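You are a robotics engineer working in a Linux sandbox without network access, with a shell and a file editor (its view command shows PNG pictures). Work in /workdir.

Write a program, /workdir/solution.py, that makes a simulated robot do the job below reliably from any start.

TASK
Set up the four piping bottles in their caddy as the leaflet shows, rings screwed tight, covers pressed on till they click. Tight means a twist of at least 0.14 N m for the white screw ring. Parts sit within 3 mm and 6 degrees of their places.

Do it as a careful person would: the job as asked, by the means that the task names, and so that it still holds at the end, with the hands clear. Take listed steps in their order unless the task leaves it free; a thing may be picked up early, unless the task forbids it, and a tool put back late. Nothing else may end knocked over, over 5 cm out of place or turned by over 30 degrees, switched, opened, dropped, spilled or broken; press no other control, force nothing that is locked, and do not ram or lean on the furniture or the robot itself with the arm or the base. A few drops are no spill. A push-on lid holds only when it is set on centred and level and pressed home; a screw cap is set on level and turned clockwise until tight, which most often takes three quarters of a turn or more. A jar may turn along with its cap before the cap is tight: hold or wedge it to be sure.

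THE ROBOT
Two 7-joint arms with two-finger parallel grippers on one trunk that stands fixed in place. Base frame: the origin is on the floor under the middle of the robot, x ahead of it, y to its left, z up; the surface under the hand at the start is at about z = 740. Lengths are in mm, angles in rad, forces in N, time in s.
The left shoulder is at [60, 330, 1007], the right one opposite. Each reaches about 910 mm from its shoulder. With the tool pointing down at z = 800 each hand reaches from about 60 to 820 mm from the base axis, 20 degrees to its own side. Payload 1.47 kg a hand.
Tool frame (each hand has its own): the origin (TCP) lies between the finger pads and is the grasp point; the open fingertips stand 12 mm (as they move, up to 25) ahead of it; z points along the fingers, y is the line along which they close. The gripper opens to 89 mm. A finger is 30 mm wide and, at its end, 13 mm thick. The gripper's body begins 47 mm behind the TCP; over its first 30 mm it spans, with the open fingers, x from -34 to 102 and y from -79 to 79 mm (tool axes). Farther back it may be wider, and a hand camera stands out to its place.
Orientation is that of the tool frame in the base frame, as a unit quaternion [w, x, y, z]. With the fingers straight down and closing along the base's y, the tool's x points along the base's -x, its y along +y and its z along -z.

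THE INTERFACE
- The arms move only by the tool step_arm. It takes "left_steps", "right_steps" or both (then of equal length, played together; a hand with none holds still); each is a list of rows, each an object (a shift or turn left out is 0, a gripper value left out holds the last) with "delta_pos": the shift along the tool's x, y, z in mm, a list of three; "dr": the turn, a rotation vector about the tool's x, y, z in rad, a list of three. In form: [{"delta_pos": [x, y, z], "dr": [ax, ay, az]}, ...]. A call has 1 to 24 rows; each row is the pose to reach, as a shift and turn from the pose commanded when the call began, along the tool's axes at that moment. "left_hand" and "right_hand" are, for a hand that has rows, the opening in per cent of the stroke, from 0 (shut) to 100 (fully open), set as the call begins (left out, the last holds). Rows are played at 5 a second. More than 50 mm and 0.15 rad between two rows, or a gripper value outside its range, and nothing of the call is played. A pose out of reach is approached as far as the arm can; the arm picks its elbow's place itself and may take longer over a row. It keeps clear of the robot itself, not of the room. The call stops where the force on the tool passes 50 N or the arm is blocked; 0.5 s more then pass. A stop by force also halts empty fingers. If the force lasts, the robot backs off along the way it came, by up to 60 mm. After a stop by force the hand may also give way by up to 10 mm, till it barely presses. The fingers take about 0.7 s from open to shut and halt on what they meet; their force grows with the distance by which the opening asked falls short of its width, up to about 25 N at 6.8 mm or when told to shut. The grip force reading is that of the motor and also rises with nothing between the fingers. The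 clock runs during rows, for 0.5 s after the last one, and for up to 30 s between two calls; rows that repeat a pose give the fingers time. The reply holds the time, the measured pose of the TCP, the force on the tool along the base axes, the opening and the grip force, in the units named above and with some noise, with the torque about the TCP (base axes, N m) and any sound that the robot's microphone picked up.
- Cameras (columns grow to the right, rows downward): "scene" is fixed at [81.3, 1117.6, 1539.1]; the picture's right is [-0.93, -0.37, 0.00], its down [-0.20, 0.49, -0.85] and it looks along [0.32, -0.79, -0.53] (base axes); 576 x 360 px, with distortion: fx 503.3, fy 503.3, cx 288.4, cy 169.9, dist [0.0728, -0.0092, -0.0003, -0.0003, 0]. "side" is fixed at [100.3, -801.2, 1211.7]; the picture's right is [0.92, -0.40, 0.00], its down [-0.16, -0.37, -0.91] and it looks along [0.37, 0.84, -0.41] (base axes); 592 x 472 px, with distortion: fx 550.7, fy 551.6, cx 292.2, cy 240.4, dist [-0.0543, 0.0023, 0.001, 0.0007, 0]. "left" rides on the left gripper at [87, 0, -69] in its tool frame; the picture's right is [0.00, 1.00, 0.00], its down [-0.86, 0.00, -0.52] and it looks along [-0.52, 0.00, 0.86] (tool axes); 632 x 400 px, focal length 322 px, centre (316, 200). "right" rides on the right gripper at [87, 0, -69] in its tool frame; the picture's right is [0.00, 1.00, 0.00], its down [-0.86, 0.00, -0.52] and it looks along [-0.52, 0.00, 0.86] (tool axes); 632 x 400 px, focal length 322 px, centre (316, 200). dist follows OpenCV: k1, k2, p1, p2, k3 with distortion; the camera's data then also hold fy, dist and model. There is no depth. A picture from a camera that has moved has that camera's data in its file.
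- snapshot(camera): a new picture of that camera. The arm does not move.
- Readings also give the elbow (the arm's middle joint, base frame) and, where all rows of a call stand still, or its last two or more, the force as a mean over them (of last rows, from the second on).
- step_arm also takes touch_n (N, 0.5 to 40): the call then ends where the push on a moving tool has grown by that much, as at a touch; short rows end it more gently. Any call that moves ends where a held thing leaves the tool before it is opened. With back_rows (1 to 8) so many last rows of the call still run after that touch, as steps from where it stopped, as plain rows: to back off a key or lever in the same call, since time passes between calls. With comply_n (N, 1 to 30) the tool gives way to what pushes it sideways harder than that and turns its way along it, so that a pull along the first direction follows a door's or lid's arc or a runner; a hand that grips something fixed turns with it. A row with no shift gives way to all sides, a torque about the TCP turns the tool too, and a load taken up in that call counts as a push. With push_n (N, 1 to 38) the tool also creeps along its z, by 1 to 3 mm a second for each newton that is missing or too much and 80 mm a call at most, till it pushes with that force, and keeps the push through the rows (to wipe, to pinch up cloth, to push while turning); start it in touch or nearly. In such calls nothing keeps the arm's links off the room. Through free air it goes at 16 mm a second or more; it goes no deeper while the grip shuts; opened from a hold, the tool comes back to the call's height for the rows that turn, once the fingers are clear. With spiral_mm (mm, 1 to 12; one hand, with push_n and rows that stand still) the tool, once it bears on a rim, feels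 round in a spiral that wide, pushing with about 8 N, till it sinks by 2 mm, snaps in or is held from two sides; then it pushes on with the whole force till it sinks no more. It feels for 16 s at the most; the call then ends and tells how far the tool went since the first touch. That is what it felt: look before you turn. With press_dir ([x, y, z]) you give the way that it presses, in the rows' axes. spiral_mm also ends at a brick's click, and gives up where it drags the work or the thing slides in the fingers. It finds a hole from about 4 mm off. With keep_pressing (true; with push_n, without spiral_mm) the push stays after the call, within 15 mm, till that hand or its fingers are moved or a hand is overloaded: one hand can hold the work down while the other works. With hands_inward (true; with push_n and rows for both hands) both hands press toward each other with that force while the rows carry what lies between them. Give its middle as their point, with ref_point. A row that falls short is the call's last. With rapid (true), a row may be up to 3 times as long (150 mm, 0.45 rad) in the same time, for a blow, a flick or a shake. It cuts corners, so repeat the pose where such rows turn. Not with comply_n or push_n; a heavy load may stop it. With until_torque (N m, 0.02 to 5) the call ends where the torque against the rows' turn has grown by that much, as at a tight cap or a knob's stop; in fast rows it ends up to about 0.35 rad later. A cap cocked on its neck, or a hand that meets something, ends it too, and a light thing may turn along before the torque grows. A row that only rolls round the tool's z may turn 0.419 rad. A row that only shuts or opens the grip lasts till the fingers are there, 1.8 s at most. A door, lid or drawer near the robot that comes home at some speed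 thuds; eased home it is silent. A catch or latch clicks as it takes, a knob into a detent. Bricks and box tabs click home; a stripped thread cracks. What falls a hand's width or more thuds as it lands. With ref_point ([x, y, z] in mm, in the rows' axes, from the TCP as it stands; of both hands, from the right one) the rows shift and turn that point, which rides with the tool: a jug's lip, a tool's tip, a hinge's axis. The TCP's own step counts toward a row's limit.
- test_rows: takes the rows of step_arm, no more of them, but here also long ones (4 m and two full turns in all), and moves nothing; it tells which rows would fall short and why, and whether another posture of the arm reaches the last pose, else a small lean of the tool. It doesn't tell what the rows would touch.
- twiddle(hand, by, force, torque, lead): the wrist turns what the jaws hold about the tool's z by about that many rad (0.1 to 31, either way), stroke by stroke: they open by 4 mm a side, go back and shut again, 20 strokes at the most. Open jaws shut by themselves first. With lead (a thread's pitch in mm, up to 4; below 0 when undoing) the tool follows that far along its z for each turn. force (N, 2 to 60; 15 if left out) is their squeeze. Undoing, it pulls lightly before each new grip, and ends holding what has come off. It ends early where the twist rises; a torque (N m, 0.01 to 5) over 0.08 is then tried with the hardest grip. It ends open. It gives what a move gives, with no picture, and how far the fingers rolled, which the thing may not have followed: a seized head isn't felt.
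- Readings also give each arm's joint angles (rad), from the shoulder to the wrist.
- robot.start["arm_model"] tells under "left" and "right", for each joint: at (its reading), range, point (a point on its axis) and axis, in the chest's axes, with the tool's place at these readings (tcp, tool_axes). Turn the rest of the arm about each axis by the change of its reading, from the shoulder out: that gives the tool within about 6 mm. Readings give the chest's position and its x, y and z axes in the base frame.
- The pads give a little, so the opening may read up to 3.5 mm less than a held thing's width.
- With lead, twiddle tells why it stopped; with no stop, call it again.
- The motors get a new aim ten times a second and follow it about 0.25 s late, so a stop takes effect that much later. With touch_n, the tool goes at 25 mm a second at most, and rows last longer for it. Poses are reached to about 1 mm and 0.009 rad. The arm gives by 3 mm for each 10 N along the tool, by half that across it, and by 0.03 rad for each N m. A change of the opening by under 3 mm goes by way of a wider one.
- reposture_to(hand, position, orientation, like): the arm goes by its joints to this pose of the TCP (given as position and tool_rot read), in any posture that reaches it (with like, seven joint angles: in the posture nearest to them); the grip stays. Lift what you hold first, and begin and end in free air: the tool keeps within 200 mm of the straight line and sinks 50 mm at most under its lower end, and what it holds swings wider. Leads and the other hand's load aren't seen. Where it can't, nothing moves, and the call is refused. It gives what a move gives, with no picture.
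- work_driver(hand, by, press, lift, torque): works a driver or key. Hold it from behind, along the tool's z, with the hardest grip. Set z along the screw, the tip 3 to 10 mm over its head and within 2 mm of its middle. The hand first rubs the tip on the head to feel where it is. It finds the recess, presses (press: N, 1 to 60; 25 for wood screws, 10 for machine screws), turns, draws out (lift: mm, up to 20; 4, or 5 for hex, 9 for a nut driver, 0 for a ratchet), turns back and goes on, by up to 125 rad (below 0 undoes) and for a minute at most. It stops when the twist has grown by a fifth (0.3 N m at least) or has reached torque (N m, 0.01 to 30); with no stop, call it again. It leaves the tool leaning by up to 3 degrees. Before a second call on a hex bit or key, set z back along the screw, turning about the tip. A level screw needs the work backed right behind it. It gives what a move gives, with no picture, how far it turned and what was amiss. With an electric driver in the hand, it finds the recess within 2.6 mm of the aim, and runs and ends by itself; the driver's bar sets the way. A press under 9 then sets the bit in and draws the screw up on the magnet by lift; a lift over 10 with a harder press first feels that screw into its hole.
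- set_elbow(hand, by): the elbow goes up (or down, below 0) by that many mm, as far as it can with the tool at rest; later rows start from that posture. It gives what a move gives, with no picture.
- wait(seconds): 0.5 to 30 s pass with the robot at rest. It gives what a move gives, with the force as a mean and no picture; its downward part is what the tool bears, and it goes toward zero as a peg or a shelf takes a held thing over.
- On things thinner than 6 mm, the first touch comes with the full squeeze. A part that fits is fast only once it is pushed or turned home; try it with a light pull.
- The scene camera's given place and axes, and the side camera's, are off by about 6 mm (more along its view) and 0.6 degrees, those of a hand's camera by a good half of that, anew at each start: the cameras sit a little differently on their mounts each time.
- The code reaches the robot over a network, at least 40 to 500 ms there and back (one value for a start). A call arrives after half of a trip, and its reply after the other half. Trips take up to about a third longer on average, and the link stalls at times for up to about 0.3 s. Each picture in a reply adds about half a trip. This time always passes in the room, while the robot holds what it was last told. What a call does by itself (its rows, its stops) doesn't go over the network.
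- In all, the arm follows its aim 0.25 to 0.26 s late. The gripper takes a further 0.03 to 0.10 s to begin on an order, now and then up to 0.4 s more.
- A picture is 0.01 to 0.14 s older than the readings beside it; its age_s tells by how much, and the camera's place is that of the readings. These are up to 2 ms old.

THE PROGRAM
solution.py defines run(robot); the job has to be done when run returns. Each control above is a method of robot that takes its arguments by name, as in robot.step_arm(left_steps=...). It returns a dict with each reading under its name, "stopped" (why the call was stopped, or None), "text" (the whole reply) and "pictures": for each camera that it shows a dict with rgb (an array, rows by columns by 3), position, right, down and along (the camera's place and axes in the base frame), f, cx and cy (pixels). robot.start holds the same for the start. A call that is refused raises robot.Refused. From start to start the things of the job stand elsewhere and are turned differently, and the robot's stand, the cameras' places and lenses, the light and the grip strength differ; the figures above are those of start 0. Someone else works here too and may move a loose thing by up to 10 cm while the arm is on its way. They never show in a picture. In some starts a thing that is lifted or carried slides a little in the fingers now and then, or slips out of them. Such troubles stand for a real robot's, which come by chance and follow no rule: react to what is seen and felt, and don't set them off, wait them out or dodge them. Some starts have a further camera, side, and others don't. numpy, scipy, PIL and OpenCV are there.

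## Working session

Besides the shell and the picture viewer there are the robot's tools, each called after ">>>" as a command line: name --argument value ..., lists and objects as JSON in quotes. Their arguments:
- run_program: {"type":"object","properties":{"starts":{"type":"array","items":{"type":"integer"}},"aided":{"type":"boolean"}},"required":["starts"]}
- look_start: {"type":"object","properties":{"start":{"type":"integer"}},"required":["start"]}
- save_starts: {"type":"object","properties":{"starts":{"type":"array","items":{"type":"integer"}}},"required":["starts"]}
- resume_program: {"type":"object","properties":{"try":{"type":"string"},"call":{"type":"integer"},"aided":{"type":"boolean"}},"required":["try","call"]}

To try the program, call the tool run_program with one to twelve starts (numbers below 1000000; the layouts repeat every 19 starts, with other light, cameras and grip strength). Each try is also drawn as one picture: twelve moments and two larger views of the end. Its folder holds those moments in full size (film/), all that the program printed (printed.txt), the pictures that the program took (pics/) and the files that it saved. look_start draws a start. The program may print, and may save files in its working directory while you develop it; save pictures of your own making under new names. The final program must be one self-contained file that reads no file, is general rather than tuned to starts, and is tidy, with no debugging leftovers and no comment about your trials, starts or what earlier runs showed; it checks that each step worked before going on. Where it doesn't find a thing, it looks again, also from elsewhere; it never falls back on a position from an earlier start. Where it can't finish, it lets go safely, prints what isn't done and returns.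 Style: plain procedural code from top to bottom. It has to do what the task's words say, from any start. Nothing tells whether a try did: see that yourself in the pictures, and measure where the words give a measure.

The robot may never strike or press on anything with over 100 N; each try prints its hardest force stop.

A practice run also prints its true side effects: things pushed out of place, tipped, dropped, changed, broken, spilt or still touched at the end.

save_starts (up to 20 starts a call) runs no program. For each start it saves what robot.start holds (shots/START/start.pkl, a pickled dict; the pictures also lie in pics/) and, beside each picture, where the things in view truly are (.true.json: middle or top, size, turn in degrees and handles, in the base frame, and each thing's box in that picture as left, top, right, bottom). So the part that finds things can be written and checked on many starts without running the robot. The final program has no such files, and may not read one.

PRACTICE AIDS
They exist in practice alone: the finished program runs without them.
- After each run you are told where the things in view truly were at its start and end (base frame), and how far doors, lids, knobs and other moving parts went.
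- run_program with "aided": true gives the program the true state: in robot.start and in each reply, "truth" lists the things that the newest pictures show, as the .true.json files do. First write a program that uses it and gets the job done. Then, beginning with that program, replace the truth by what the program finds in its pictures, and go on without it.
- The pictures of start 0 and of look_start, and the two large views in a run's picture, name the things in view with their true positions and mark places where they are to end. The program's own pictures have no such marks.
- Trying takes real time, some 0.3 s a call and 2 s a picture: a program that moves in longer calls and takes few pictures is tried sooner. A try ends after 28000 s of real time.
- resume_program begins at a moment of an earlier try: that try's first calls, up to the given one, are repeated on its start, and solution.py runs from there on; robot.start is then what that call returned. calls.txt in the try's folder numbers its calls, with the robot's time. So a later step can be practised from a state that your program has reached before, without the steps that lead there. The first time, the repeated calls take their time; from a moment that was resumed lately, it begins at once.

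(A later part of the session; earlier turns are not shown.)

```bash
cd /workdir; cat src/a_head.py src/f_planning.py
```

```text
"""Sets up four piping bottles in their caddy, in the leaflet's order.

The steps are: each bottle into the pocket of its colour, a nozzle on each
bottle, a ring screwed tight over each nozzle, the cover of the bottle's colour
pressed on till it snaps. Things are found by matching the edges of simple
solid models in the pictures of the two hand cameras.
Lengths are in mm, angles in rad, forces in N.
"""
import collections
import functools
import itertools

import cv2
import numpy as np
from scipy import optimize, spatial
from scipy.spatial.transform import Rotation

UP = np.array([0.0, 0.0, 1.0])
FLAVOURS = ("toffee", "chocolate", "raspberry", "pistachio")
STEPS = ("bottle", "nozzle", "ring", "cover")

# A part's frame has its origin in the middle of its foot and z up its axis.
# wall: (height, half width, corner radius); bore: (height, radius);
# marks: sharp edges round the part, given like the wall's rows; spacing: of the points on its edges.
SHAPES = {
    "bottle": {
        "wall": [(0, 22, 5), (80, 22, 5), (88, 13.5, 6), (88.1, 12, 12), (105, 12, 12),
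                 (105.1, 7.5, 7.5), (112, 7.3, 7.3), (114.4, 6, 6)],
        "bore": [(0, 0)],
        "marks": [(0, 22, 5), (68, 22, 5), (80, 22, 5), (105.1, 7.5, 7.5), (114.4, 6, 6), (114.4, 4.5, 4.5)],
        "spacing": 3.0},
    "nozzle": {
        "wall": [(0, 11.2, 11.2), (1, 11.2, 11.2), (1.1, 9.5, 9.5), (11, 9.1, 9.1), (31.7, 4.5, 4.5)],
        "bore": [(0, 8.5), (6, 8.3), (6.1, 0)],
        "marks": [(1, 11.2, 11.2), (0, 8.5, 8.5), (1.1, 9.5, 9.5), (31.7, 3.0, 3.0)],
        "spacing": 2.0},
    "ring": {
        "wall": [(0, 16.9, 16.9), (16, 16.9, 16.9), (18.4, 16.2, 16.2)],
        "bore": [(0, 13.5), (14.5, 13.5), (14.6, 9.8), (18.4, 9.8)],
        "marks": [(0, 16.9, 16.9), (0, 13.5, 13.5), (18.4, 16.2, 16.2), (18.4, 9.8, 9.8)],
        "spacing": 3.0},
    "cover": {
        "wall": [(0, 12.5, 12.5), (4, 12.5, 12.5), (5, 12, 12), (30, 11.6, 11.6), (33.3, 9.5, 9.5)],
        "bore": [(0, 10), (6, 10), (6.1, 0)],
        "marks": [(0, 12.5, 12.5), (0, 10, 10), (33.3, 9.5, 9.5)],
        "spacing": 2.5},
}

# The caddy's frame has its origin in the middle of its foot, x along the row of pockets.
CADDY_SIZE = (304.0, 76.0, 42.0)
POCKET_X = (-112.8, -37.6, 37.6, 112.8)
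POCKET_MOUTH = 50.8
POCKET_FLOOR = 8.0
STRIP_Y, STRIP_SIZE = -31.6, (56.0, 8.8)

# How a thing can rest: tilt of its axis, roll about it, height of its middle, and the period and number of headings.
STANCES = {
    "caddy": [(0, 0, 21, np.pi, 90)],
    "bottle": [(0, 0, 57.2, np.pi / 2, 9), (np.pi / 2, 0, 22, 2 * np.pi, 48),
               (np.pi / 2, np.pi / 4, 28.5, 2 * np.pi, 48)],
    "nozzle": [(0, 0, 15.9, 0, 1), (1.79, 0, 7.8, 2 * np.pi, 24)],
    "ring": [(0, 0, 9.2, 0, 1), (np.pi / 2, 0, 16.9, np.pi, 12)],
    "cover": [(0, 0, 16.7, 0, 1), (np.pi / 2, 0, 12.1, np.pi, 12)],
}
# The scores from which a find is taken for true: in a survey, and after a close look from three sides.
SURE = {"bottle": 0.45, "cover": 0.5, "ring": 0.47, "nozzle": 0.4}
LIKELY = {"bottle": 0.38, "cover": 0.43, "ring": 0.34, "nozzle": 0.34}
# How much the gleams on a nozzle count beside its edges.
GLEAM = 0.4
# Colours as log(red / green), log(blue / green) and log brightness, all against the table's.
TINTS = {
    "bottle": {"toffee": (0.45, -0.51, -0.47), "chocolate": (0.17, -0.06, -0.98),
               "raspberry": (0.61, 0.23, -0.26), "pistachio": (-0.11, -0.49, -0.27)},
    "cover": {"toffee": (0.53, -0.88, -0.46), "chocolate": (0.34, -0.28, -0.87),
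              "raspberry": (0.44, 0.19, -0.01), "pistachio": (-0.47, -0.61, -0.52)},
    "caddy": {"toffee": (0.33, -0.5, 0.11), "chocolate": (0.24, -0.15, -0.19),
              "raspberry": (0.25, 0.13, 0.35), "pistachio": (-0.37, -0.47, 0.0)},
    "nozzle": {None: (0.02, -0.02, -0.25)},
    "ring": {None: (0.01, -0.02, 0.13)},
}
# The search grid's cell in mm and its margin in cells; pictures are kept as integers, FINE to a unit.
CELL, BORDER, FINE = 2.0, 82, 128
# The area that is searched: x from, x to, y from, y to.
WORKSPACE = (120, 920, -720, 600)

# A hand's pose is (x, y, z, yaw, lean); the lean is about the line along which the fingers close.
SIDE = {"left": 1, "right": -1}
SHOULDER = {"left": np.array([60.0, 330.0, 1007.0]), "right": np.array([60.0, -330.0, 1007.0])}
# The arm's links, each as its length along the joint before it and its offset across, and the joints' useful ranges.
UPPER_ARM, FOREARM, WRIST = (293.0, 52.5), (342.5, -77.5), (247.0, -76.0)
JOINT_LIMITS = (-2.7, -1.85, -2.7, 0.8, -2.9, -1.4, -2.92), (2.7, 1.85, 2.7, 3.08, 2.9, 2.9, 2.92)
CAMERA = np.array([87.0, 0.0, -69.0])  # in the tool frame
FULL_GAP = 88.9
PAD = 15.0  # from the TCP ahead to where the pads bear on a part
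CRUISE = 245.0  # the TCP's height over the table when crossing it
SWEEP = 65.0  # how far a hemmed-in part is pushed
LEAN_RANGE = (-0.6, 1.17)  # the leans at which the hand can set a part on the table

# For each kind: its width between the fingers, the height on it of the pads' middle, the height of its
# foot over the bottle's when it is put on, how far above its seat it can first touch anything, and the
# tilt from which it rights itself on the table.
WIDTH = {"bottle": 44.0, "nozzle": 19.5, "ring": 33.5, "cover": 24.0}
GRIP_HEIGHT = {"bottle": 69.0, "nozzle": 15.0, "ring": 14.0, "cover": 21.0}
SEAT = {"nozzle": 106.0, "ring": 101.0, "cover": 110.0}
ENTRY = {"bottle": 34.0, "nozzle": 8.5, "ring": 37.0, "cover": 28.0}
RIGHTING = {"bottle": 0.03, "nozzle": 0.42, "ring": 0.3, "cover": 0.1}
BOTTLE_DIAGONAL = 57.0
TIGHT_RING_SEAT = 92.0
RING_TORQUE, RING_PITCH = 0.2, 2.0

# What the robot knows of the room, kept up to date as it works.
world = {"table": 740.0, "caddy": None, "pockets": {}, "stacks": {flavour: [] for flavour in FLAVOURS},
         "things": [], "clutter": np.zeros((0, 3)), "ground": None, "mount": {}, "grey": {},
         "reading": None, "snaps": 0}


# ---------------------------------------------------------------- geometry

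def turn(vector):
    return Rotation.from_rotvec(vector).as_matrix()


def unit(v):
    return v / (np.linalg.norm(v, axis=-1, keepdims=True) + 1e-12)


def wrap(angle, period=2 * np.pi):
    return (angle + period / 2) % period - period / 2


def heading(thing):
    return np.arctan2(thing["R"][1, 0], thing["R"][0, 0])


def height(kind):
    return CADDY_SIZE[2] if kind == "caddy" else SHAPES[kind]["wall"][-1][0]


def is_lying(thing):
    return abs(thing["R"][2, 2]) < 0.7


def point_of(thing, local):
    return thing["p"] + np.asarray(local, float) @ thing["R"].T


def middle(thing):
    return point_of(thing, UP * height(thing["kind"]) / 2)


# ---------------------------------------------------------------- planning

def box_points(box, spacing):
    """Points on the faces of a box (x0, x1, y0, y1, z0, z1)."""
    lines = [np.linspace(low, high, 2 + int((high - low) / spacing)) for low, high in zip(box[::2], box[1::2])]
    points = np.array(list(itertools.product(*lines)))
    return points[np.any((points == box[::2]) | (points == box[1::2]), axis=1)]


@functools.lru_cache(None)
def hand_points(gap):
    """Points on the hand and wrist, in the tool frame."""
    span = 64 + gap / 6
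    body = [(-18, 18, -span, span, -110, -47), (-36, 36, -44, 44, -130, -47), (36, 104, -30, 30, -110, -47),
            (-48, 48, -48, 48, -290, -130)]
    return np.vstack([box_points(box, 8) for box in finger_boxes(gap)] + [box_points(box, 18) for box in body])


def skin(thing):
    """Points on a thing's outside."""
    if thing["kind"] == "caddy":
        length, width, top = CADDY_SIZE
        return point_of(thing, box_points((-length / 2, length / 2, -width / 2, width / 2, 0, top), 6))
    wall = np.array(SHAPES[thing["kind"]]["wall"]).T
    return point_of(thing, np.vstack([girdle(z, np.interp(z, wall[0], wall[1]), np.interp(z, wall[0], wall[2]), 5)[0]
                                      for z in np.linspace(0, wall[0, -1], 2 + int(wall[0, -1] / 5))]))


def obstacles(ignored=(), ignored_height=0.0):
    """A search tree of points on all that stands on the table, the clutter filled down to it."""
    clutter = world["clutter"][world["clutter"][:, 2] > world["table"] + ignored_height]
    clutter = np.vstack([clutter - UP * drop for drop in np.arange(4.0, 200.0, 6.0)])
    things = [thing for thing in known_things() if not any(thing is other for other in ignored)]
    return spatial.KDTree(np.vstack([clutter[clutter[:, 2] > world["table"] + 2]] + [skin(thing) for thing in things]))


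def clearance(tree, pose, gap):
    """How near the hand comes to an obstacle at this pose; counted up to 30 mm."""
    points = pose[:3] + hand_points(round(gap)) @ tool_axes(pose).T
    return min(30.0, tree.query(points, distance_upper_bound=30)[0].min())


def lowest(pose, gap):
    return pose[2] + (hand_points(round(gap)) @ tool_axes(pose)[2]).min()


def carry_height(kind):
    return world["table"] + (CRUISE if kind == "bottle" else CRUISE - 25)


def pose_cost(hand, pose, kind, tree, gap, slack=0.0):
    """How awkward a pose is to come down to; infinite if the hand can't come within slack of it."""
    over = at_height(pose, carry_height(kind))
    if not (in_reach(hand, pose) and in_reach(hand, over)):
        return np.inf
    (joints, elbow, wrist), room = posture(hand, pose), clearance(tree, pose, gap)
    if abs(posture(hand, over)[0][6] - joints[6]) > 1 or tree.query(np.linspace(wrist, elbow, 6))[0].min() < 75:
        return np.inf
    if room < 2.5 and (not slack or clearance(tree, raised(pose, slack), gap) < 2.5):
        return np.inf
    return 300 / max(room, 2.5) + 3 * abs(joints[6] + 2.1) + 150 * max(joints[3] - 2.9, 0)


def in_tool(part, place, axes):
    """A part's pose in the frame of a tool."""
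    return dict(part, R=axes.T @ part["R"], p=(part["p"] - place) @ axes, held=True)


def in_base(grip, place, axes):
    return dict(grip, R=axes @ grip["R"], p=place + axes @ grip["p"])


def upright_lean(grip):
    """The lean of the hand at which the held part is upright; infinite if it is held by its ends."""
    x, y, z = grip["R"][:, 2]
    return np.arctan2(x, -z) if abs(y) < 0.5 else np.inf


def seat_point(kind, flavour):
    """Where a part's foot comes to rest on this flavour's stack."""
    if kind == "bottle":
        return point_of(world["caddy"], (world["pockets"][flavour], 0, POCKET_FLOOR))
    return world["stacks"][flavour][0]["p"] + UP * SEAT[kind]


def seat_pose(grip, flavour, yaw):
    """The hand's pose, at about this yaw, that has the held part on its seat."""
    pose = np.array([0, 0, 0, yaw, upright_lean(grip)])
    if grip["kind"] == "bottle":
        pose[3] += wrap(heading(world["caddy"]) - heading(in_base(grip, pose[:3], tool_axes(pose))), np.pi / 2)
    pose[:3] = seat_point(grip["kind"], flavour) - tool_axes(pose) @ grip["p"]
    return pose


def plan_seat(hand, grip, flavour, tree):
    """The cost of the best pose for putting the held part on its seat, and that pose."""
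    kind = grip["kind"]
    if abs(upright_lean(grip)) > 0.5:
        return np.inf, None
    yaws = heading(world["caddy"]) + np.arange(0, 2 * np.pi, np.pi / (2 if kind == "bottle" else 6))
    poses = [seat_pose(grip, flavour, yaw) for yaw in yaws]
    return min(((pose_cost(hand, pose, kind, tree, WIDTH[kind] + 10), pose) for pose in poses), key=lambda row: row[0])


def grips_for(part):
    """The ways to close the fingers on a part: the pose, the width held, and how much higher would still do."""
    kind, axis, floor = part["kind"], part["R"][:, 2], skin(part)[:, 2].min()
    along, yaw = GRIP_HEIGHT[kind], np.arctan2(axis[1], axis[0])
    if is_lying(part):
        steepest, spare = 0.12 if kind == "nozzle" else 0.45, middle(part)[2] - floor - 4
        leans = (0, -0.24, 0.24, -steepest, steepest)
        width = BOTTLE_DIAGONAL if kind == "bottle" and np.abs(part["R"][2, :2]).min() > 0.4 else WIDTH[kind]
        ways = [(point_of(part, UP * (along + 2.5)), yaw + k * np.pi, width, min(spare, 8)) for k in (0, 1)]
        for k, aside in itertools.product((-1, 1), (-7, 0, 7) if kind in ("ring", "cover") else ()):
            point = middle(part) + aside * unit(np.cross(UP, axis))
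            ways.append((point, yaw + k * np.pi / 2, height(kind), spare + 4))
    else:
        leans = (0, -0.15, 0.15, -0.3, 0.3, -0.45, 0.45)
        point = point_of(part, UP * (along if axis[2] > 0 else height(kind) - along))
        ways = [(point, heading(part) + yaw, WIDTH[kind], 3)
                for yaw in np.arange(0, 2 * np.pi, np.pi / (2 if kind == "bottle" else 12))]
    for (point, yaw, width, slack), lean in itertools.product(ways, leans):
        pose = np.array([*point, yaw, lean])
        pose[:3] -= PAD * tool_axes(pose)[:, 2]
        yield raised(pose, max(0, floor + 2 - lowest(pose, width))), width, slack


def righting_lean(grip, lean, excess=0.0):
    """The lean that takes a part picked up at this lean a step toward upright; None if there is none."""
    wanted = upright_lean(grip)
    if wanted < np.inf and abs(wrap(wanted - lean)) > 2.4:
        wanted = lean + np.pi / 2
    possible = np.clip(wanted, *LEAN_RANGE)
    return possible if abs(wanted - possible) <= RIGHTING[grip["kind"]] + excess else None


def plan_pick(part, flavour, failed, cramped=False):
    """The best way to take a part, or None; poses like the failed ones are avoided.

    For a cramped part, low clutter counts as something that the fingers can ease aside.
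    """
    kind, plans, seat_costs = part["kind"], [], {}
    tree, seat_tree = obstacles([part], 45 * cramped), obstacles([part] + world["stacks"][flavour])
    for hand, (pose, width, slack) in itertools.product(SIDE, grips_for(part)):
        cost, gap = min((pose_cost(hand, pose, kind, tree, width + 2 * play, slack) + 100 / play, width + 2 * play)
                        for play in ((4,) if cramped else (4, 7, 12)))
        if cost == np.inf or (cramped and (pose[4] or width != WIDTH[kind])):
            continue
        grip = in_tool(part, pose[:3], tool_axes(pose))
        if part["R"][2, 2] < 0.7:
            cost += 70 * (righting_lean(grip, pose[4]) is None) + 30 * (width != WIDTH[kind])
        else:
            if (hand, pose[4]) not in seat_costs:
                seat_costs[hand, pose[4]] = min(plan_seat(hand, grip, flavour, seat_tree)[0], 120)
            cost += seat_costs[hand, pose[4]]
        cost += 80 * abs(pose[4]) + sum(100 * (abs(wrap(pose[3] - other[3], np.pi)) < 0.5) + 15 * (pose[4] == other[4])
                                        for other in failed if np.linalg.norm(pose[:2] - other[:2]) < 25)
        plans.append({"cost": cost, "hand": hand, "pose": pose, "width": width, "gap": gap,
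                      "slack": slack, "cramped": cramped})
    if plans or cramped:
        return min(plans, key=lambda plan: plan["cost"], default=None)
    return plan_pick(part, flavour, failed, True)


def room_at(spots, tree):
    """How much free table there is round each spot."""
    return np.minimum(tree.query(spots)[0], spatial.KDTree(world["clutter"]).query(spots)[0])


def righting_cost(part, tree):
    """The cost of the best grip from which a part can be turned toward upright; 0 if it is upright."""
    if part["R"][2, 2] > 0.7:
        return 0
    return min([150] + [pose_cost(hand, pose, part["kind"], tree, width + 14, slack)
                        for pose, width, slack in grips_for(part) for hand in SIDE
                        if righting_lean(in_tool(part, pose[:3], tool_axes(pose)), pose[4]) is not None])


def plan_put_down(hand, grip, lean, flavour):
    """Poses for setting the held part down with room to take it again and its seat within reach, the best first."""
    kind, tree, plans = grip["kind"], obstacles(), []
    shoulder = SHOULDER[nearest_hand(seat_point("bottle", flavour))]
    spots = np.array(list(itertools.product(np.arange(250, 700, 25), np.arange(-450, 451, 25), [world["table"] + 4])))
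    spots = spots[world["ground"].find_simplex(spots[:, :2]) >= 0]
    room = room_at(spots, tree)
    costs = 4000 / np.clip(room, 1, 100) + np.maximum(np.linalg.norm((spots - shoulder)[:, :2], axis=1) - 600, 0)
    for turned in (0.4, 0.9, 1.4, 1.9, -1.9, -1.4, -0.9, -0.4):
        for cost, spot in zip(costs[room > 35], spots[room > 35]):
            pose = np.array([*spot, np.arctan2(*(spot - SHOULDER[hand])[1::-1]) + SIDE[hand] * turned, lean])
            part = in_base(grip, pose[:3], tool_axes(pose))
            pose[:2] += (spot - middle(part))[:2]
            pose[2] += spot[2] - min(skin(part)[:, 2].min(), lowest(pose, grip["width"]))
            sideways = 12 * abs(lean * turned)
            plans.append((cost + sideways + pose_cost(hand, raised(pose, 4), kind, tree, grip["width"] + 20), pose))
    plans = [(cost + 2 * righting_cost(in_base(grip, pose[:3] - 4 * UP, tool_axes(pose)), tree), pose)
             for cost, pose in sorted(plans, key=lambda plan: plan[0])[:200] if cost < np.inf]
    return [pose for _, pose in sorted(plans, key=lambda plan: plan[0])]


def plan_sweep(part):
    """How to push a part into the open: the hand, its pose behind the part and the shift; or None."""
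    tree, own, plans = obstacles([part]), spatial.KDTree(skin(part)), []
    for angle in np.arange(0, 2 * np.pi, np.pi / 12):
        way = np.array([np.cos(angle), np.sin(angle), 0, 0, 0])
        path = middle(part) + np.outer((0.25, 0.5, 0.75, 1), SWEEP * way[:3])
        room, astray = room_at(path, tree), np.linalg.norm(path[-1, :2] - world["ground"].points.mean(0))
        for quarter, lean in itertools.product(range(4), (0, -0.25, 0.25, -0.5)):
            pose = np.array([*middle(part), angle + quarter * np.pi / 2, lean])
            pose[:3] -= tip_length(0) * tool_axes(pose)[:, 2]
            pose = raised(pose, own.mins[2] + 2 - lowest(pose, 0))
            while clearance(own, pose, 0) < 5:
                pose -= 3 * way
            for hand in SIDE:
                cost = max(pose_cost(hand, pose + share * SWEEP * way, part["kind"], tree, 0) for share in (0, 0.5, 1))
                cost += 1500 / min(room[-1], 60) + 1000 / room.min() + 0.5 * astray + 40 * abs(lean)
                plans.append((cost, hand, pose, SWEEP * way))
    cost, *plan = min(plans, key=lambda plan: plan[0])
    return plan if cost < np.inf else None
```

```bash
cd /workdir; cat src/g_handling.py src/h_run.py
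```

```text
# ---------------------------------------------------------------- handling

def holds(hand, grip):
    return abs(reading(hand, "finger_gap") - grip["width"]) < 4.5


def is_loaded(hand):
    return reading(hand, "gripper_force") > 10 and reading(hand, "finger_gap") > 5


def held(hand, grip):
    """The held part, in the base frame."""
    pose, axes = measured(hand)
    return in_base(grip, pose[:3], axes)


def lower(robot, hand, goal, touch=4.0, stride=5.0, gap=None):
    """Feels the way to a pose; returns how far above it the hand has come to rest."""
    move(robot, hand, goal, gap, stride, touch_n=touch)
    log('lower', hand, 'left %.1f' % (measured(hand)[0][2] - goal[2]), world["reading"]["stopped"] and world["reading"]["stopped"][:50], reading(hand, "ft_force"))
    return measured(hand)[0][2] - goal[2]


def rise(robot, hand, by, stride=40.0):
    move(robot, hand, raised(measured(hand)[0], by), stride=stride)


def let_go(robot, hand, gap):
    """Opens the fingers and draws them straight up, clear of the part."""
    set_gap(robot, hand, gap)
    rise(robot, hand, 70, 10)


def release(robot, hand):
    """If the hand holds something, feels straight down till that rests, and lets go."""
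    if is_loaded(hand):
        lower(robot, hand, at_height(measured(hand)[0], world["table"]))
        let_go(robot, hand, reading(hand, "finger_gap") + 15)


def measure_grip(hand, grip, view):
    """Corrects the held part's pose in the tool frame, in case it has slid or swung, from a view."""
    axes, tried = np.kron(np.eye(2), view["tool"]), []
    spread = axes @ np.diag(np.square([4, 0.5, 4, 0.02, 0.12, 0.02])) @ axes.T
    for slide, tilt in ((0, 0), (5, 0), (10, 0), (16, 0), (0, -0.2), (0, 0.2)):
        swung = turn([0, tilt, 0])
        part = held(hand, dict(grip, R=swung @ grip["R"], p=UP * PAD + swung @ (grip["p"] - UP * PAD)))
        part = fit(dict(part, p=part["p"] - UP * slide), [view], spread, (8, 4, 3, 2, 1.5))
        tried.append((match(part, view) - 0.02 * bool(slide or tilt), part))
    score, part = max(tried, key=lambda row: row[0])
    log('grip', '%.2f' % score, in_tool(part, view["tcp"], view["tool"])["p"], 'was', grip["p"], 'axis', 100 * part["R"][:, 2] @ view["tool"], 'was', 100 * grip["R"][:, 2])
    keep('grip', view, [part])
    if score > 0.25:
        grip.update(in_tool(part, view["tcp"], view["tool"]))


def make_room(robot, hand, part, pose, gap):
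    """Feels the shut fingers down to just over a cramped part and spreads them, to ease its neighbours aside."""
    over = raised(pose, skin(part)[:, 2].max() + 1 - lowest(pose, 0))
    tree, across = obstacles(world["things"]), np.append(tool_axes(pose)[:, 1], [0, 0])
    away = max((across, -across), key=lambda way: clearance(tree, over + 10 * way, 0))
    set_gap(robot, hand, 0)
    for aside in (6, 11, 0, 16, -6):
        settle(robot, hand, raised(over + aside * away, 22))
        if lower(robot, hand, over + aside * away, 2.5, 2.0) < 4:
            move(robot, hand, at_height(over, measured(hand)[0][2]), stride=2, touch_n=8)
            for opening in (gap / 2, gap, gap + 8, gap + 16, gap):
                set_gap(robot, hand, opening)
                log('spread', reading(hand, "finger_gap"), reading(hand, "ft_force"), measured(hand)[0][:3])
            return True
        rise(robot, hand, 12)
    return False


def straddle(robot, hand, pose, plan, to_ground):
    """Feels the open fingers down both sides of a part; returns the pose to shut them at, or None."""
    for gap in plan["gap"] + np.array([0, 6, 12]):
        short = lower(robot, hand, pose, 3.0, 3.0, gap)
        if to_ground and not world["reading"]["stopped"]:
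            short = lower(robot, hand, raised(pose, -6), 2.5, 1.0) - 6
        if short < 1.5 or not world["reading"]["stopped"] or gap > plan["gap"] + 10:
            break
        rise(robot, hand, 3)
    if short > plan["slack"] + 2:
        return None
    if world["reading"]["stopped"]:
        pose = raised(pose, short + 0.5 + tip_length(plan["width"]) - tip_length(gap))
    move(robot, hand, pose)
    settle(robot, hand, pose)
    return pose


def pick(robot, part, plan):
    """Takes a part and lifts it; returns its pose in the tool frame, or None with the hand empty."""
    kind, hand, pose, gap = part["kind"], plan["hand"], plan["pose"], plan["gap"]
    hover = raised(pose, skin(part)[:, 2].max() + 25 - lowest(pose, gap))
    if not travel(robot, hand, at_height(pose, carry_height(kind)), gap) or lower(robot, hand, hover) > 5:
        return None
    view = look(robot, hand)
    seen = fit(part, [view], [3, 3, 0.5, 0, 0, 0.05], (8, 4, 2, 1.5), screens(part))
    shift, score = middle(seen) - middle(part), match(seen, view, screens(part))
    log('hover', show(part), 'shift', shift, 'match', score)
    keep('hover', view, [seen])
    if np.linalg.norm(shift) > 8 or (score is not None and score < 0.94 * LIKELY[kind]):
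        return None
    pose = pose + [*shift[:2], 0, wrap(heading(seen) - heading(part)) * (is_lying(part) or kind == "bottle"), 0]
    settle(robot, hand, at_height(pose, hover[2]))
    if plan["cramped"] and not make_room(robot, hand, seen, pose, gap):
        return None
    pose = straddle(robot, hand, pose, plan, is_lying(part))
    if pose is None:
        return None
    set_gap(robot, hand, 0)
    place, axes = measured(hand)
    grip = dict(in_tool(seen, place[:3], axes), width=plan["width"])
    grip["p"][1] -= middle(grip)[1]
    log('closed', reading(hand, "finger_gap"), reading(hand, "gripper_force"), place[:3] - pose[:3], reading(hand, "ft_force"))
    if not holds(hand, grip):
        let_go(robot, hand, gap)
        return None
    rise(robot, hand, 25, 5)
    if holds(hand, grip):
        move(robot, hand, at_height(pose, carry_height(kind)), stride=20)
    if holds(hand, grip):
        return grip
    release(robot, hand)
    return None


def touch_down(robot, hand, grip, pose):
    """Carries the held part to a pose on the table; tells whether it bears on the table there."""
    over = at_height(pose, carry_height(grip["kind"]))
    log('put down', pose * [1, 1, 1, 57.3, 57.3], posture(hand, pose)[0])
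    if not travel(robot, hand, over) or not holds(hand, grip):
        return False
    move(robot, hand, raised(pose, 70), stride=20)
    if lower(robot, hand, raised(pose, 8)) < 6 and lower(robot, hand, raised(pose, -12), 2.5, 1.5) < 21:
        log('down', reading(hand, "joint angles"))
        return True
    move(robot, hand, over)
    return False


def put_down(robot, hand, grip, flavour):
    """Sets the held part down on a free spot, upright if it can be turned so."""
    kind, lean = grip["kind"], measured(hand)[0][4]
    measure_grip(hand, grip, look(robot, hand))
    leans = [lean for lean in (righting_lean(grip, lean, 0.25), lean) if lean is not None]
    poses = (pose for lean in leans for pose in plan_put_down(hand, grip, lean, flavour)[:15:3])
    landed = any(holds(hand, grip) and touch_down(robot, hand, grip, pose) for pose in poses)
    centre = middle(held(hand, grip))
    if landed:
        set_gap(robot, hand, grip["width"] + 20)
        pose, axes = measured(hand)
        move(robot, hand, pose - np.append(15 * axes[:, 2], [0, 0]), stride=5)
        rise(robot, hand, 70, 10)
    release(robot, hand)
    note(dict(posed(kind, (*centre[:2], world["table"] + height(kind) / 2)), flavour=grip["flavour"], score=SURE[kind]))


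def locate_seat(flavour, view, carried=()):
    """Corrects the place of the caddy, or of this flavour's bottle once it is in; tells whether it is still there."""
    stack = world["stacks"][flavour]
    old = stack[0] if stack else world["caddy"]
    others = [part for part in stacked() if part is not old] + list(carried)
    new = fit(old, [view], [2, 2, 0.3, 0, 0, 0.02], (8, 4, 2, 1.5), others)
    score = match(new, view, others)
    log('seat', new["kind"], new["p"] - old["p"], score)
    keep('seat', view, [new], others)
    if score is None or score < 0.3:
        return score is None
    if not stack:
        move_caddy(new)
    for part in stack[::-1]:
        part["p"] = part["p"] + new["p"] - old["p"]
    return True


def check_nozzle(flavour, view, ring):
    """Strikes the nozzle off this flavour's stack if the view shows that it has come off."""
    nozzle = world["stacks"][flavour][-1]
    others = [part for part in stacked() if part is not nozzle] + [ring]
    score = match(fit(nozzle, [view], [0.5, 0.5, 1.5, 0, 0, 0], (4, 2, 1.5), others), view, others)
    log('nozzle there', score)
    if score is not None and score < 0.27:
        world["stacks"][flavour].pop()


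def is_due(kind, flavour):
    return len(world["stacks"][flavour]) == STEPS.index(kind)


def line_up(robot, hand, grip, flavour, pose):
    """Lowers the held part to just over its seat, by sight; returns the pose that seats it, or None."""
    kind, view = grip["kind"], look(robot, hand)
    if not locate_seat(flavour, view, [held(hand, grip)]):
        return None
    if kind == "ring":
        check_nozzle(flavour, view, held(hand, grip))
    for _ in range(3):
        lower(robot, hand, raised(seat_pose(grip, flavour, pose[3]), ENTRY[kind] + 35))
        view = look(robot, hand)
        if not holds(hand, grip):
            return None
        before = seat_pose(grip, flavour, pose[3])
        measure_grip(hand, grip, view)
        if not locate_seat(flavour, view, [held(hand, grip)]):
            return None
        pose = seat_pose(grip, flavour, pose[3])
        if np.linalg.norm(pose[:3] - before[:3]) < 4 and abs(pose[4] - before[4]) < 0.06:
            break
    settle(robot, hand, raised(pose, ENTRY[kind] + 8))
    return pose


def insert(robot, hand, grip, flavour):
    """Puts the held part on its seat and lets go; tells whether it did."""
    kind = grip["kind"]
    for _ in range(4):
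        cost, pose = plan_seat(hand, grip, flavour, obstacles(world["stacks"][flavour]))
        if cost == np.inf or not holds(hand, grip):
            return False
        if not travel(robot, hand, at_height(pose, carry_height(kind))) or not holds(hand, grip):
            return False
        pose, snaps = line_up(robot, hand, grip, flavour, pose), world["snaps"]
        if not (is_due(kind, flavour) and holds(hand, grip)):
            return False
        if pose is None:
            find_caddy_again(robot, other_hand(hand))
            continue
        short = lower(robot, hand, raised(pose, -5), 6.0 if kind == "bottle" else 3.5, 3.0) - 5
        if holds(hand, grip) and short < (11 if kind == "cover" else 4):
            let_go(robot, hand, WIDTH[kind] + 10)
            grip["fast"] = kind != "ring" and (kind != "cover" or world["snaps"] > snaps)
            return True
        rise(robot, hand, 45, 10)
    return False


def seated(robot, hand, kind, flavour):
    """The part on its seat as the hand's camera sees it, from two sides if need be; None if it isn't there."""
    others = [part for name, stack in world["stacks"].items() if name != flavour for part in stack]
    guess = {"kind": kind, "flavour": flavour if kind in ("bottle", "cover") else None,
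             "p": seat_point(kind, flavour), "R": world["caddy"]["R"], "sunk": 40 * (kind == "bottle")}
    spread = [1.5, 1.5, 0.3, 0, 0, 0.03] if kind == "bottle" else [0.3, 0.3, 4, 0, 0, 0]
    for turned in (0, 1.2):
        if turned:
            travel(robot, hand, at_height(measured(hand)[0], carry_height(kind)) + [0, 0, 0, turned, 0])
        view = look(robot, hand)
        part = fit(guess, [view], spread, (8, 4, 2, 1.5), others)
        log('seated', kind, part["p"] - guess["p"], match(part, view, others))
        keep('seated', view, [part], others)
        if (match(part, view, others) or 0) > 0.27:
            return part
    return None


def sweep(robot, part):
    """Sets the shut fingers down behind a part that can't be gripped where it is, and pushes it into the open."""
    plan = plan_sweep(part)
    log('sweep', plan and (plan[0], plan[1] * [1, 1, 1, 57.3, 57.3], plan[2]))
    if plan is None:
        return
    hand, pose, shift = plan
    if travel(robot, hand, at_height(pose, carry_height(part["kind"])), 0) and lower(robot, hand, raised(pose, 50)) < 5:
        settle(robot, hand, raised(pose, 50))
        if lower(robot, hand, raised(pose, 4), 3.0, 3.0) < 3:
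            lower(robot, hand, raised(pose, -6), 2.5, 1.0)
        rise(robot, hand, 2)
        start = measured(hand)[0]
        move(robot, hand, start + shift, stride=3, touch_n=8)
        log('swept', measured(hand)[0] - start, world["reading"]["stopped"])
        part["p"] = part["p"] + (measured(hand)[0] - start)[:3]
        move(robot, hand, raised(measured(hand)[0] - 0.1 * shift, 2), stride=5)
        rise(robot, hand, 60, 10)


def take(robot, part, flavour, failed):
    """Picks a part up the best way; returns the hand and the grip, or None twice with the try noted as failed."""
    plan = plan_pick(part, flavour, failed)
    log('plan', plan and (plan["hand"], plan["pose"] * [1, 1, 1, 57.3, 57.3], plan["gap"], plan["width"], plan["cramped"], 'room %.1f' % clearance(obstacles([part]), plan["pose"], plan["gap"])))
    grip = plan and pick(robot, part, plan)
    if grip is not None:
        forget(part)
        return plan["hand"], grip
    failed.append(plan["pose"] if plan else np.array([*middle(part), 0, 0]))
    doubtful = part["kind"] == "nozzle" and part["score"] <= SURE["nozzle"]
    if plan is None and not doubtful and (is_lying(part) or part["kind"] != "bottle"):
        sweep(robot, part)
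    return None, None


def set_up(robot, kind, flavour):
    """Finds a part and puts it on this flavour's stack, by way of the table if need be."""
    failed = []
    for _ in range(9):
        mark(kind, flavour)
        part = find(robot, kind, flavour, failed) if is_due(kind, flavour) else None
        if part is None:
            return
        hand, grip = take(robot, part, flavour, failed)
        if hand is None:
            continue
        if insert(robot, hand, grip, flavour):
            new = seated(robot, hand, kind, flavour)
            if new is not None:
                world["stacks"][flavour].append(dict(new, fast=grip["fast"]))
                return
        elif is_loaded(hand):
            put_down(robot, hand, dict(grip, width=reading(hand, "finger_gap")), flavour)
        else:
            look_round(robot, at_height(measured(hand)[0], world["table"])[:3])


def come_over(robot, part, flavour, pad_height, gap):
    """Brings an upright hand over a part on a stack; returns it and its pose with the pads at that height."""
    for _ in range(3):
        tree = obstacles(world["stacks"][flavour])
        poses = [np.array([*part["p"] + UP * (pad_height + PAD), yaw, 0]) for yaw in np.arange(0, 2 * np.pi, 0.2)]
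        hand = nearest_hand(part["p"])
        costs = [pose_cost(hand, pose, part["kind"], tree, gap) + 20 * abs(posture(hand, pose)[0][6]) for pose in poses]
        pose = poses[np.argmin(costs)]
        if not travel(robot, hand, at_height(pose, carry_height(part["kind"])), gap):
            break
        if locate_seat(flavour, look(robot, hand)):
            pose[:2] = part["p"][:2]
            settle(robot, hand, raised(pose, 45))
            return hand, pose
        find_caddy_again(robot, hand)
    return None, None


def ring_height(robot, hand, ring, flavour):
    """Measures how high a ring sits over the foot of its bottle."""
    view, foot = look(robot, hand), world["stacks"][flavour][0]["p"]
    tried = [fit(dict(ring, p=foot + UP * z), [view], [0.3, 0.3, 3, 0, 0, 0], (6, 4, 2, 1.5))
             for z in np.linspace(TIGHT_RING_SEAT, SEAT["ring"], 3)]
    ring["p"] = max(tried, key=lambda guess: match(guess, view) or 0)["p"]
    log('height', ring["p"] - foot, match(ring, view))
    return ring["p"][2] - foot[2]


def tighten(robot, ring, flavour):
    """Screws a ring down; tells whether it has taken the torque at the bottom of its thread."""
    mark('tighten', flavour)
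    hand, pose = come_over(robot, ring, flavour, GRIP_HEIGHT["ring"], WIDTH["ring"] + 14)
    if hand is None:
        return False
    tight = False
    if lower(robot, hand, pose, stride=4) < 4:
        settle(robot, hand, pose)
        for _ in range(4):
            world["reading"] = robot.twiddle(hand=hand, by=31, force=15, torque=RING_TORQUE, lead=RING_PITCH)
            tight = "rose to the torque" in world["reading"]["text"]
            log('twiddle', [l for l in world["reading"]["text"].split("\n") if not l.startswith(("left", "right", "chest"))], measured(hand)[0][:3] - pose[:3])
            if world["reading"]["stopped"]:
                break
    let_go(robot, hand, WIDTH["ring"] + 14)
    return ring_height(robot, hand, ring, flavour) < TIGHT_RING_SEAT + 3 and tight


def press_home(robot, cover, flavour):
    """Presses on a cover with the shut fingers; tells whether it has snapped home."""
    mark('press', flavour)
    hand, pose = come_over(robot, cover, flavour, height("cover") + tip_length(0) - PAD, 0)
    if hand is None:
        return False
    snaps = world["snaps"]
    lower(robot, hand, raised(pose, -10), stride=2)
    if world["snaps"] == snaps:
        lower(robot, hand, raised(measured(hand)[0], -20), 22, 1.2)
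    rise(robot, hand, 50, 10)
    log('pressed', world["snaps"] > snaps)
    return world["snaps"] > snaps


# ---------------------------------------------------------------- the job

def get_bearings(robot):
    """Finds the caddy, measures the cameras and takes stock of the table; tells whether that worked."""
    for shift in (0.0, 70.0, -70.0):
        views = survey(robot, shift)
        world["caddy"] = find_caddy(views, WORKSPACE, True)
        if world["caddy"] is not None and calibrate(robot, views):
            measure_grey(views)
            read_pockets(views)
            take_stock(views, WORKSPACE, 120)
            world["ground"] = spatial.Delaunay(np.vstack([skin(thing)[::20, :2] for thing in known_things()]))
            log('stock', world["caddy"]["p"], np.degrees(heading(world["caddy"])), [show(t) for t in world["things"]])
            return True
    return False


def is_done(flavour, level):
    stack = world["stacks"][flavour]
    return len(stack) > level and stack[level]["fast"]


def undone():
    """The level and flavour of each part that is not yet in place and fast."""
    return [(level, flavour) for level in range(len(STEPS)) for flavour in FLAVOURS if not is_done(flavour, level)]


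def do_job(robot):
    """Works through the leaflet, and stops at a step that it can't complete."""
    tries = collections.Counter()
    while undone():
        level, flavour = min(undone(), key=lambda job: (job[0], tries[job], -seat_point("bottle", job[1])[1]))
        if tries[level, flavour] == 3:
            return
        tries[level, flavour] += 1
        kind, stack = STEPS[level], world["stacks"][flavour]
        if len(stack) == level:
            set_up(robot, kind, flavour)
        if len(stack) > level and not is_done(flavour, level):
            stack[level]["fast"] = (tighten if kind == "ring" else press_home)(robot, stack[level], flavour)


def run(robot):
    world["reading"] = robot.start
    try:
        if get_bearings(robot):
            do_job(robot)
    except robot.Refused as refusal:
        print(f"The robot refused a call: {refusal}")
    for hand in SIDE:
        release(robot, hand)
        park(robot, hand)
    missing = ", ".join(f"{flavour} {STEPS[level]}" for level, flavour in undone())
    print(f"Not in place or not fast: {missing}." if missing else "All four bottles are set up.")
```

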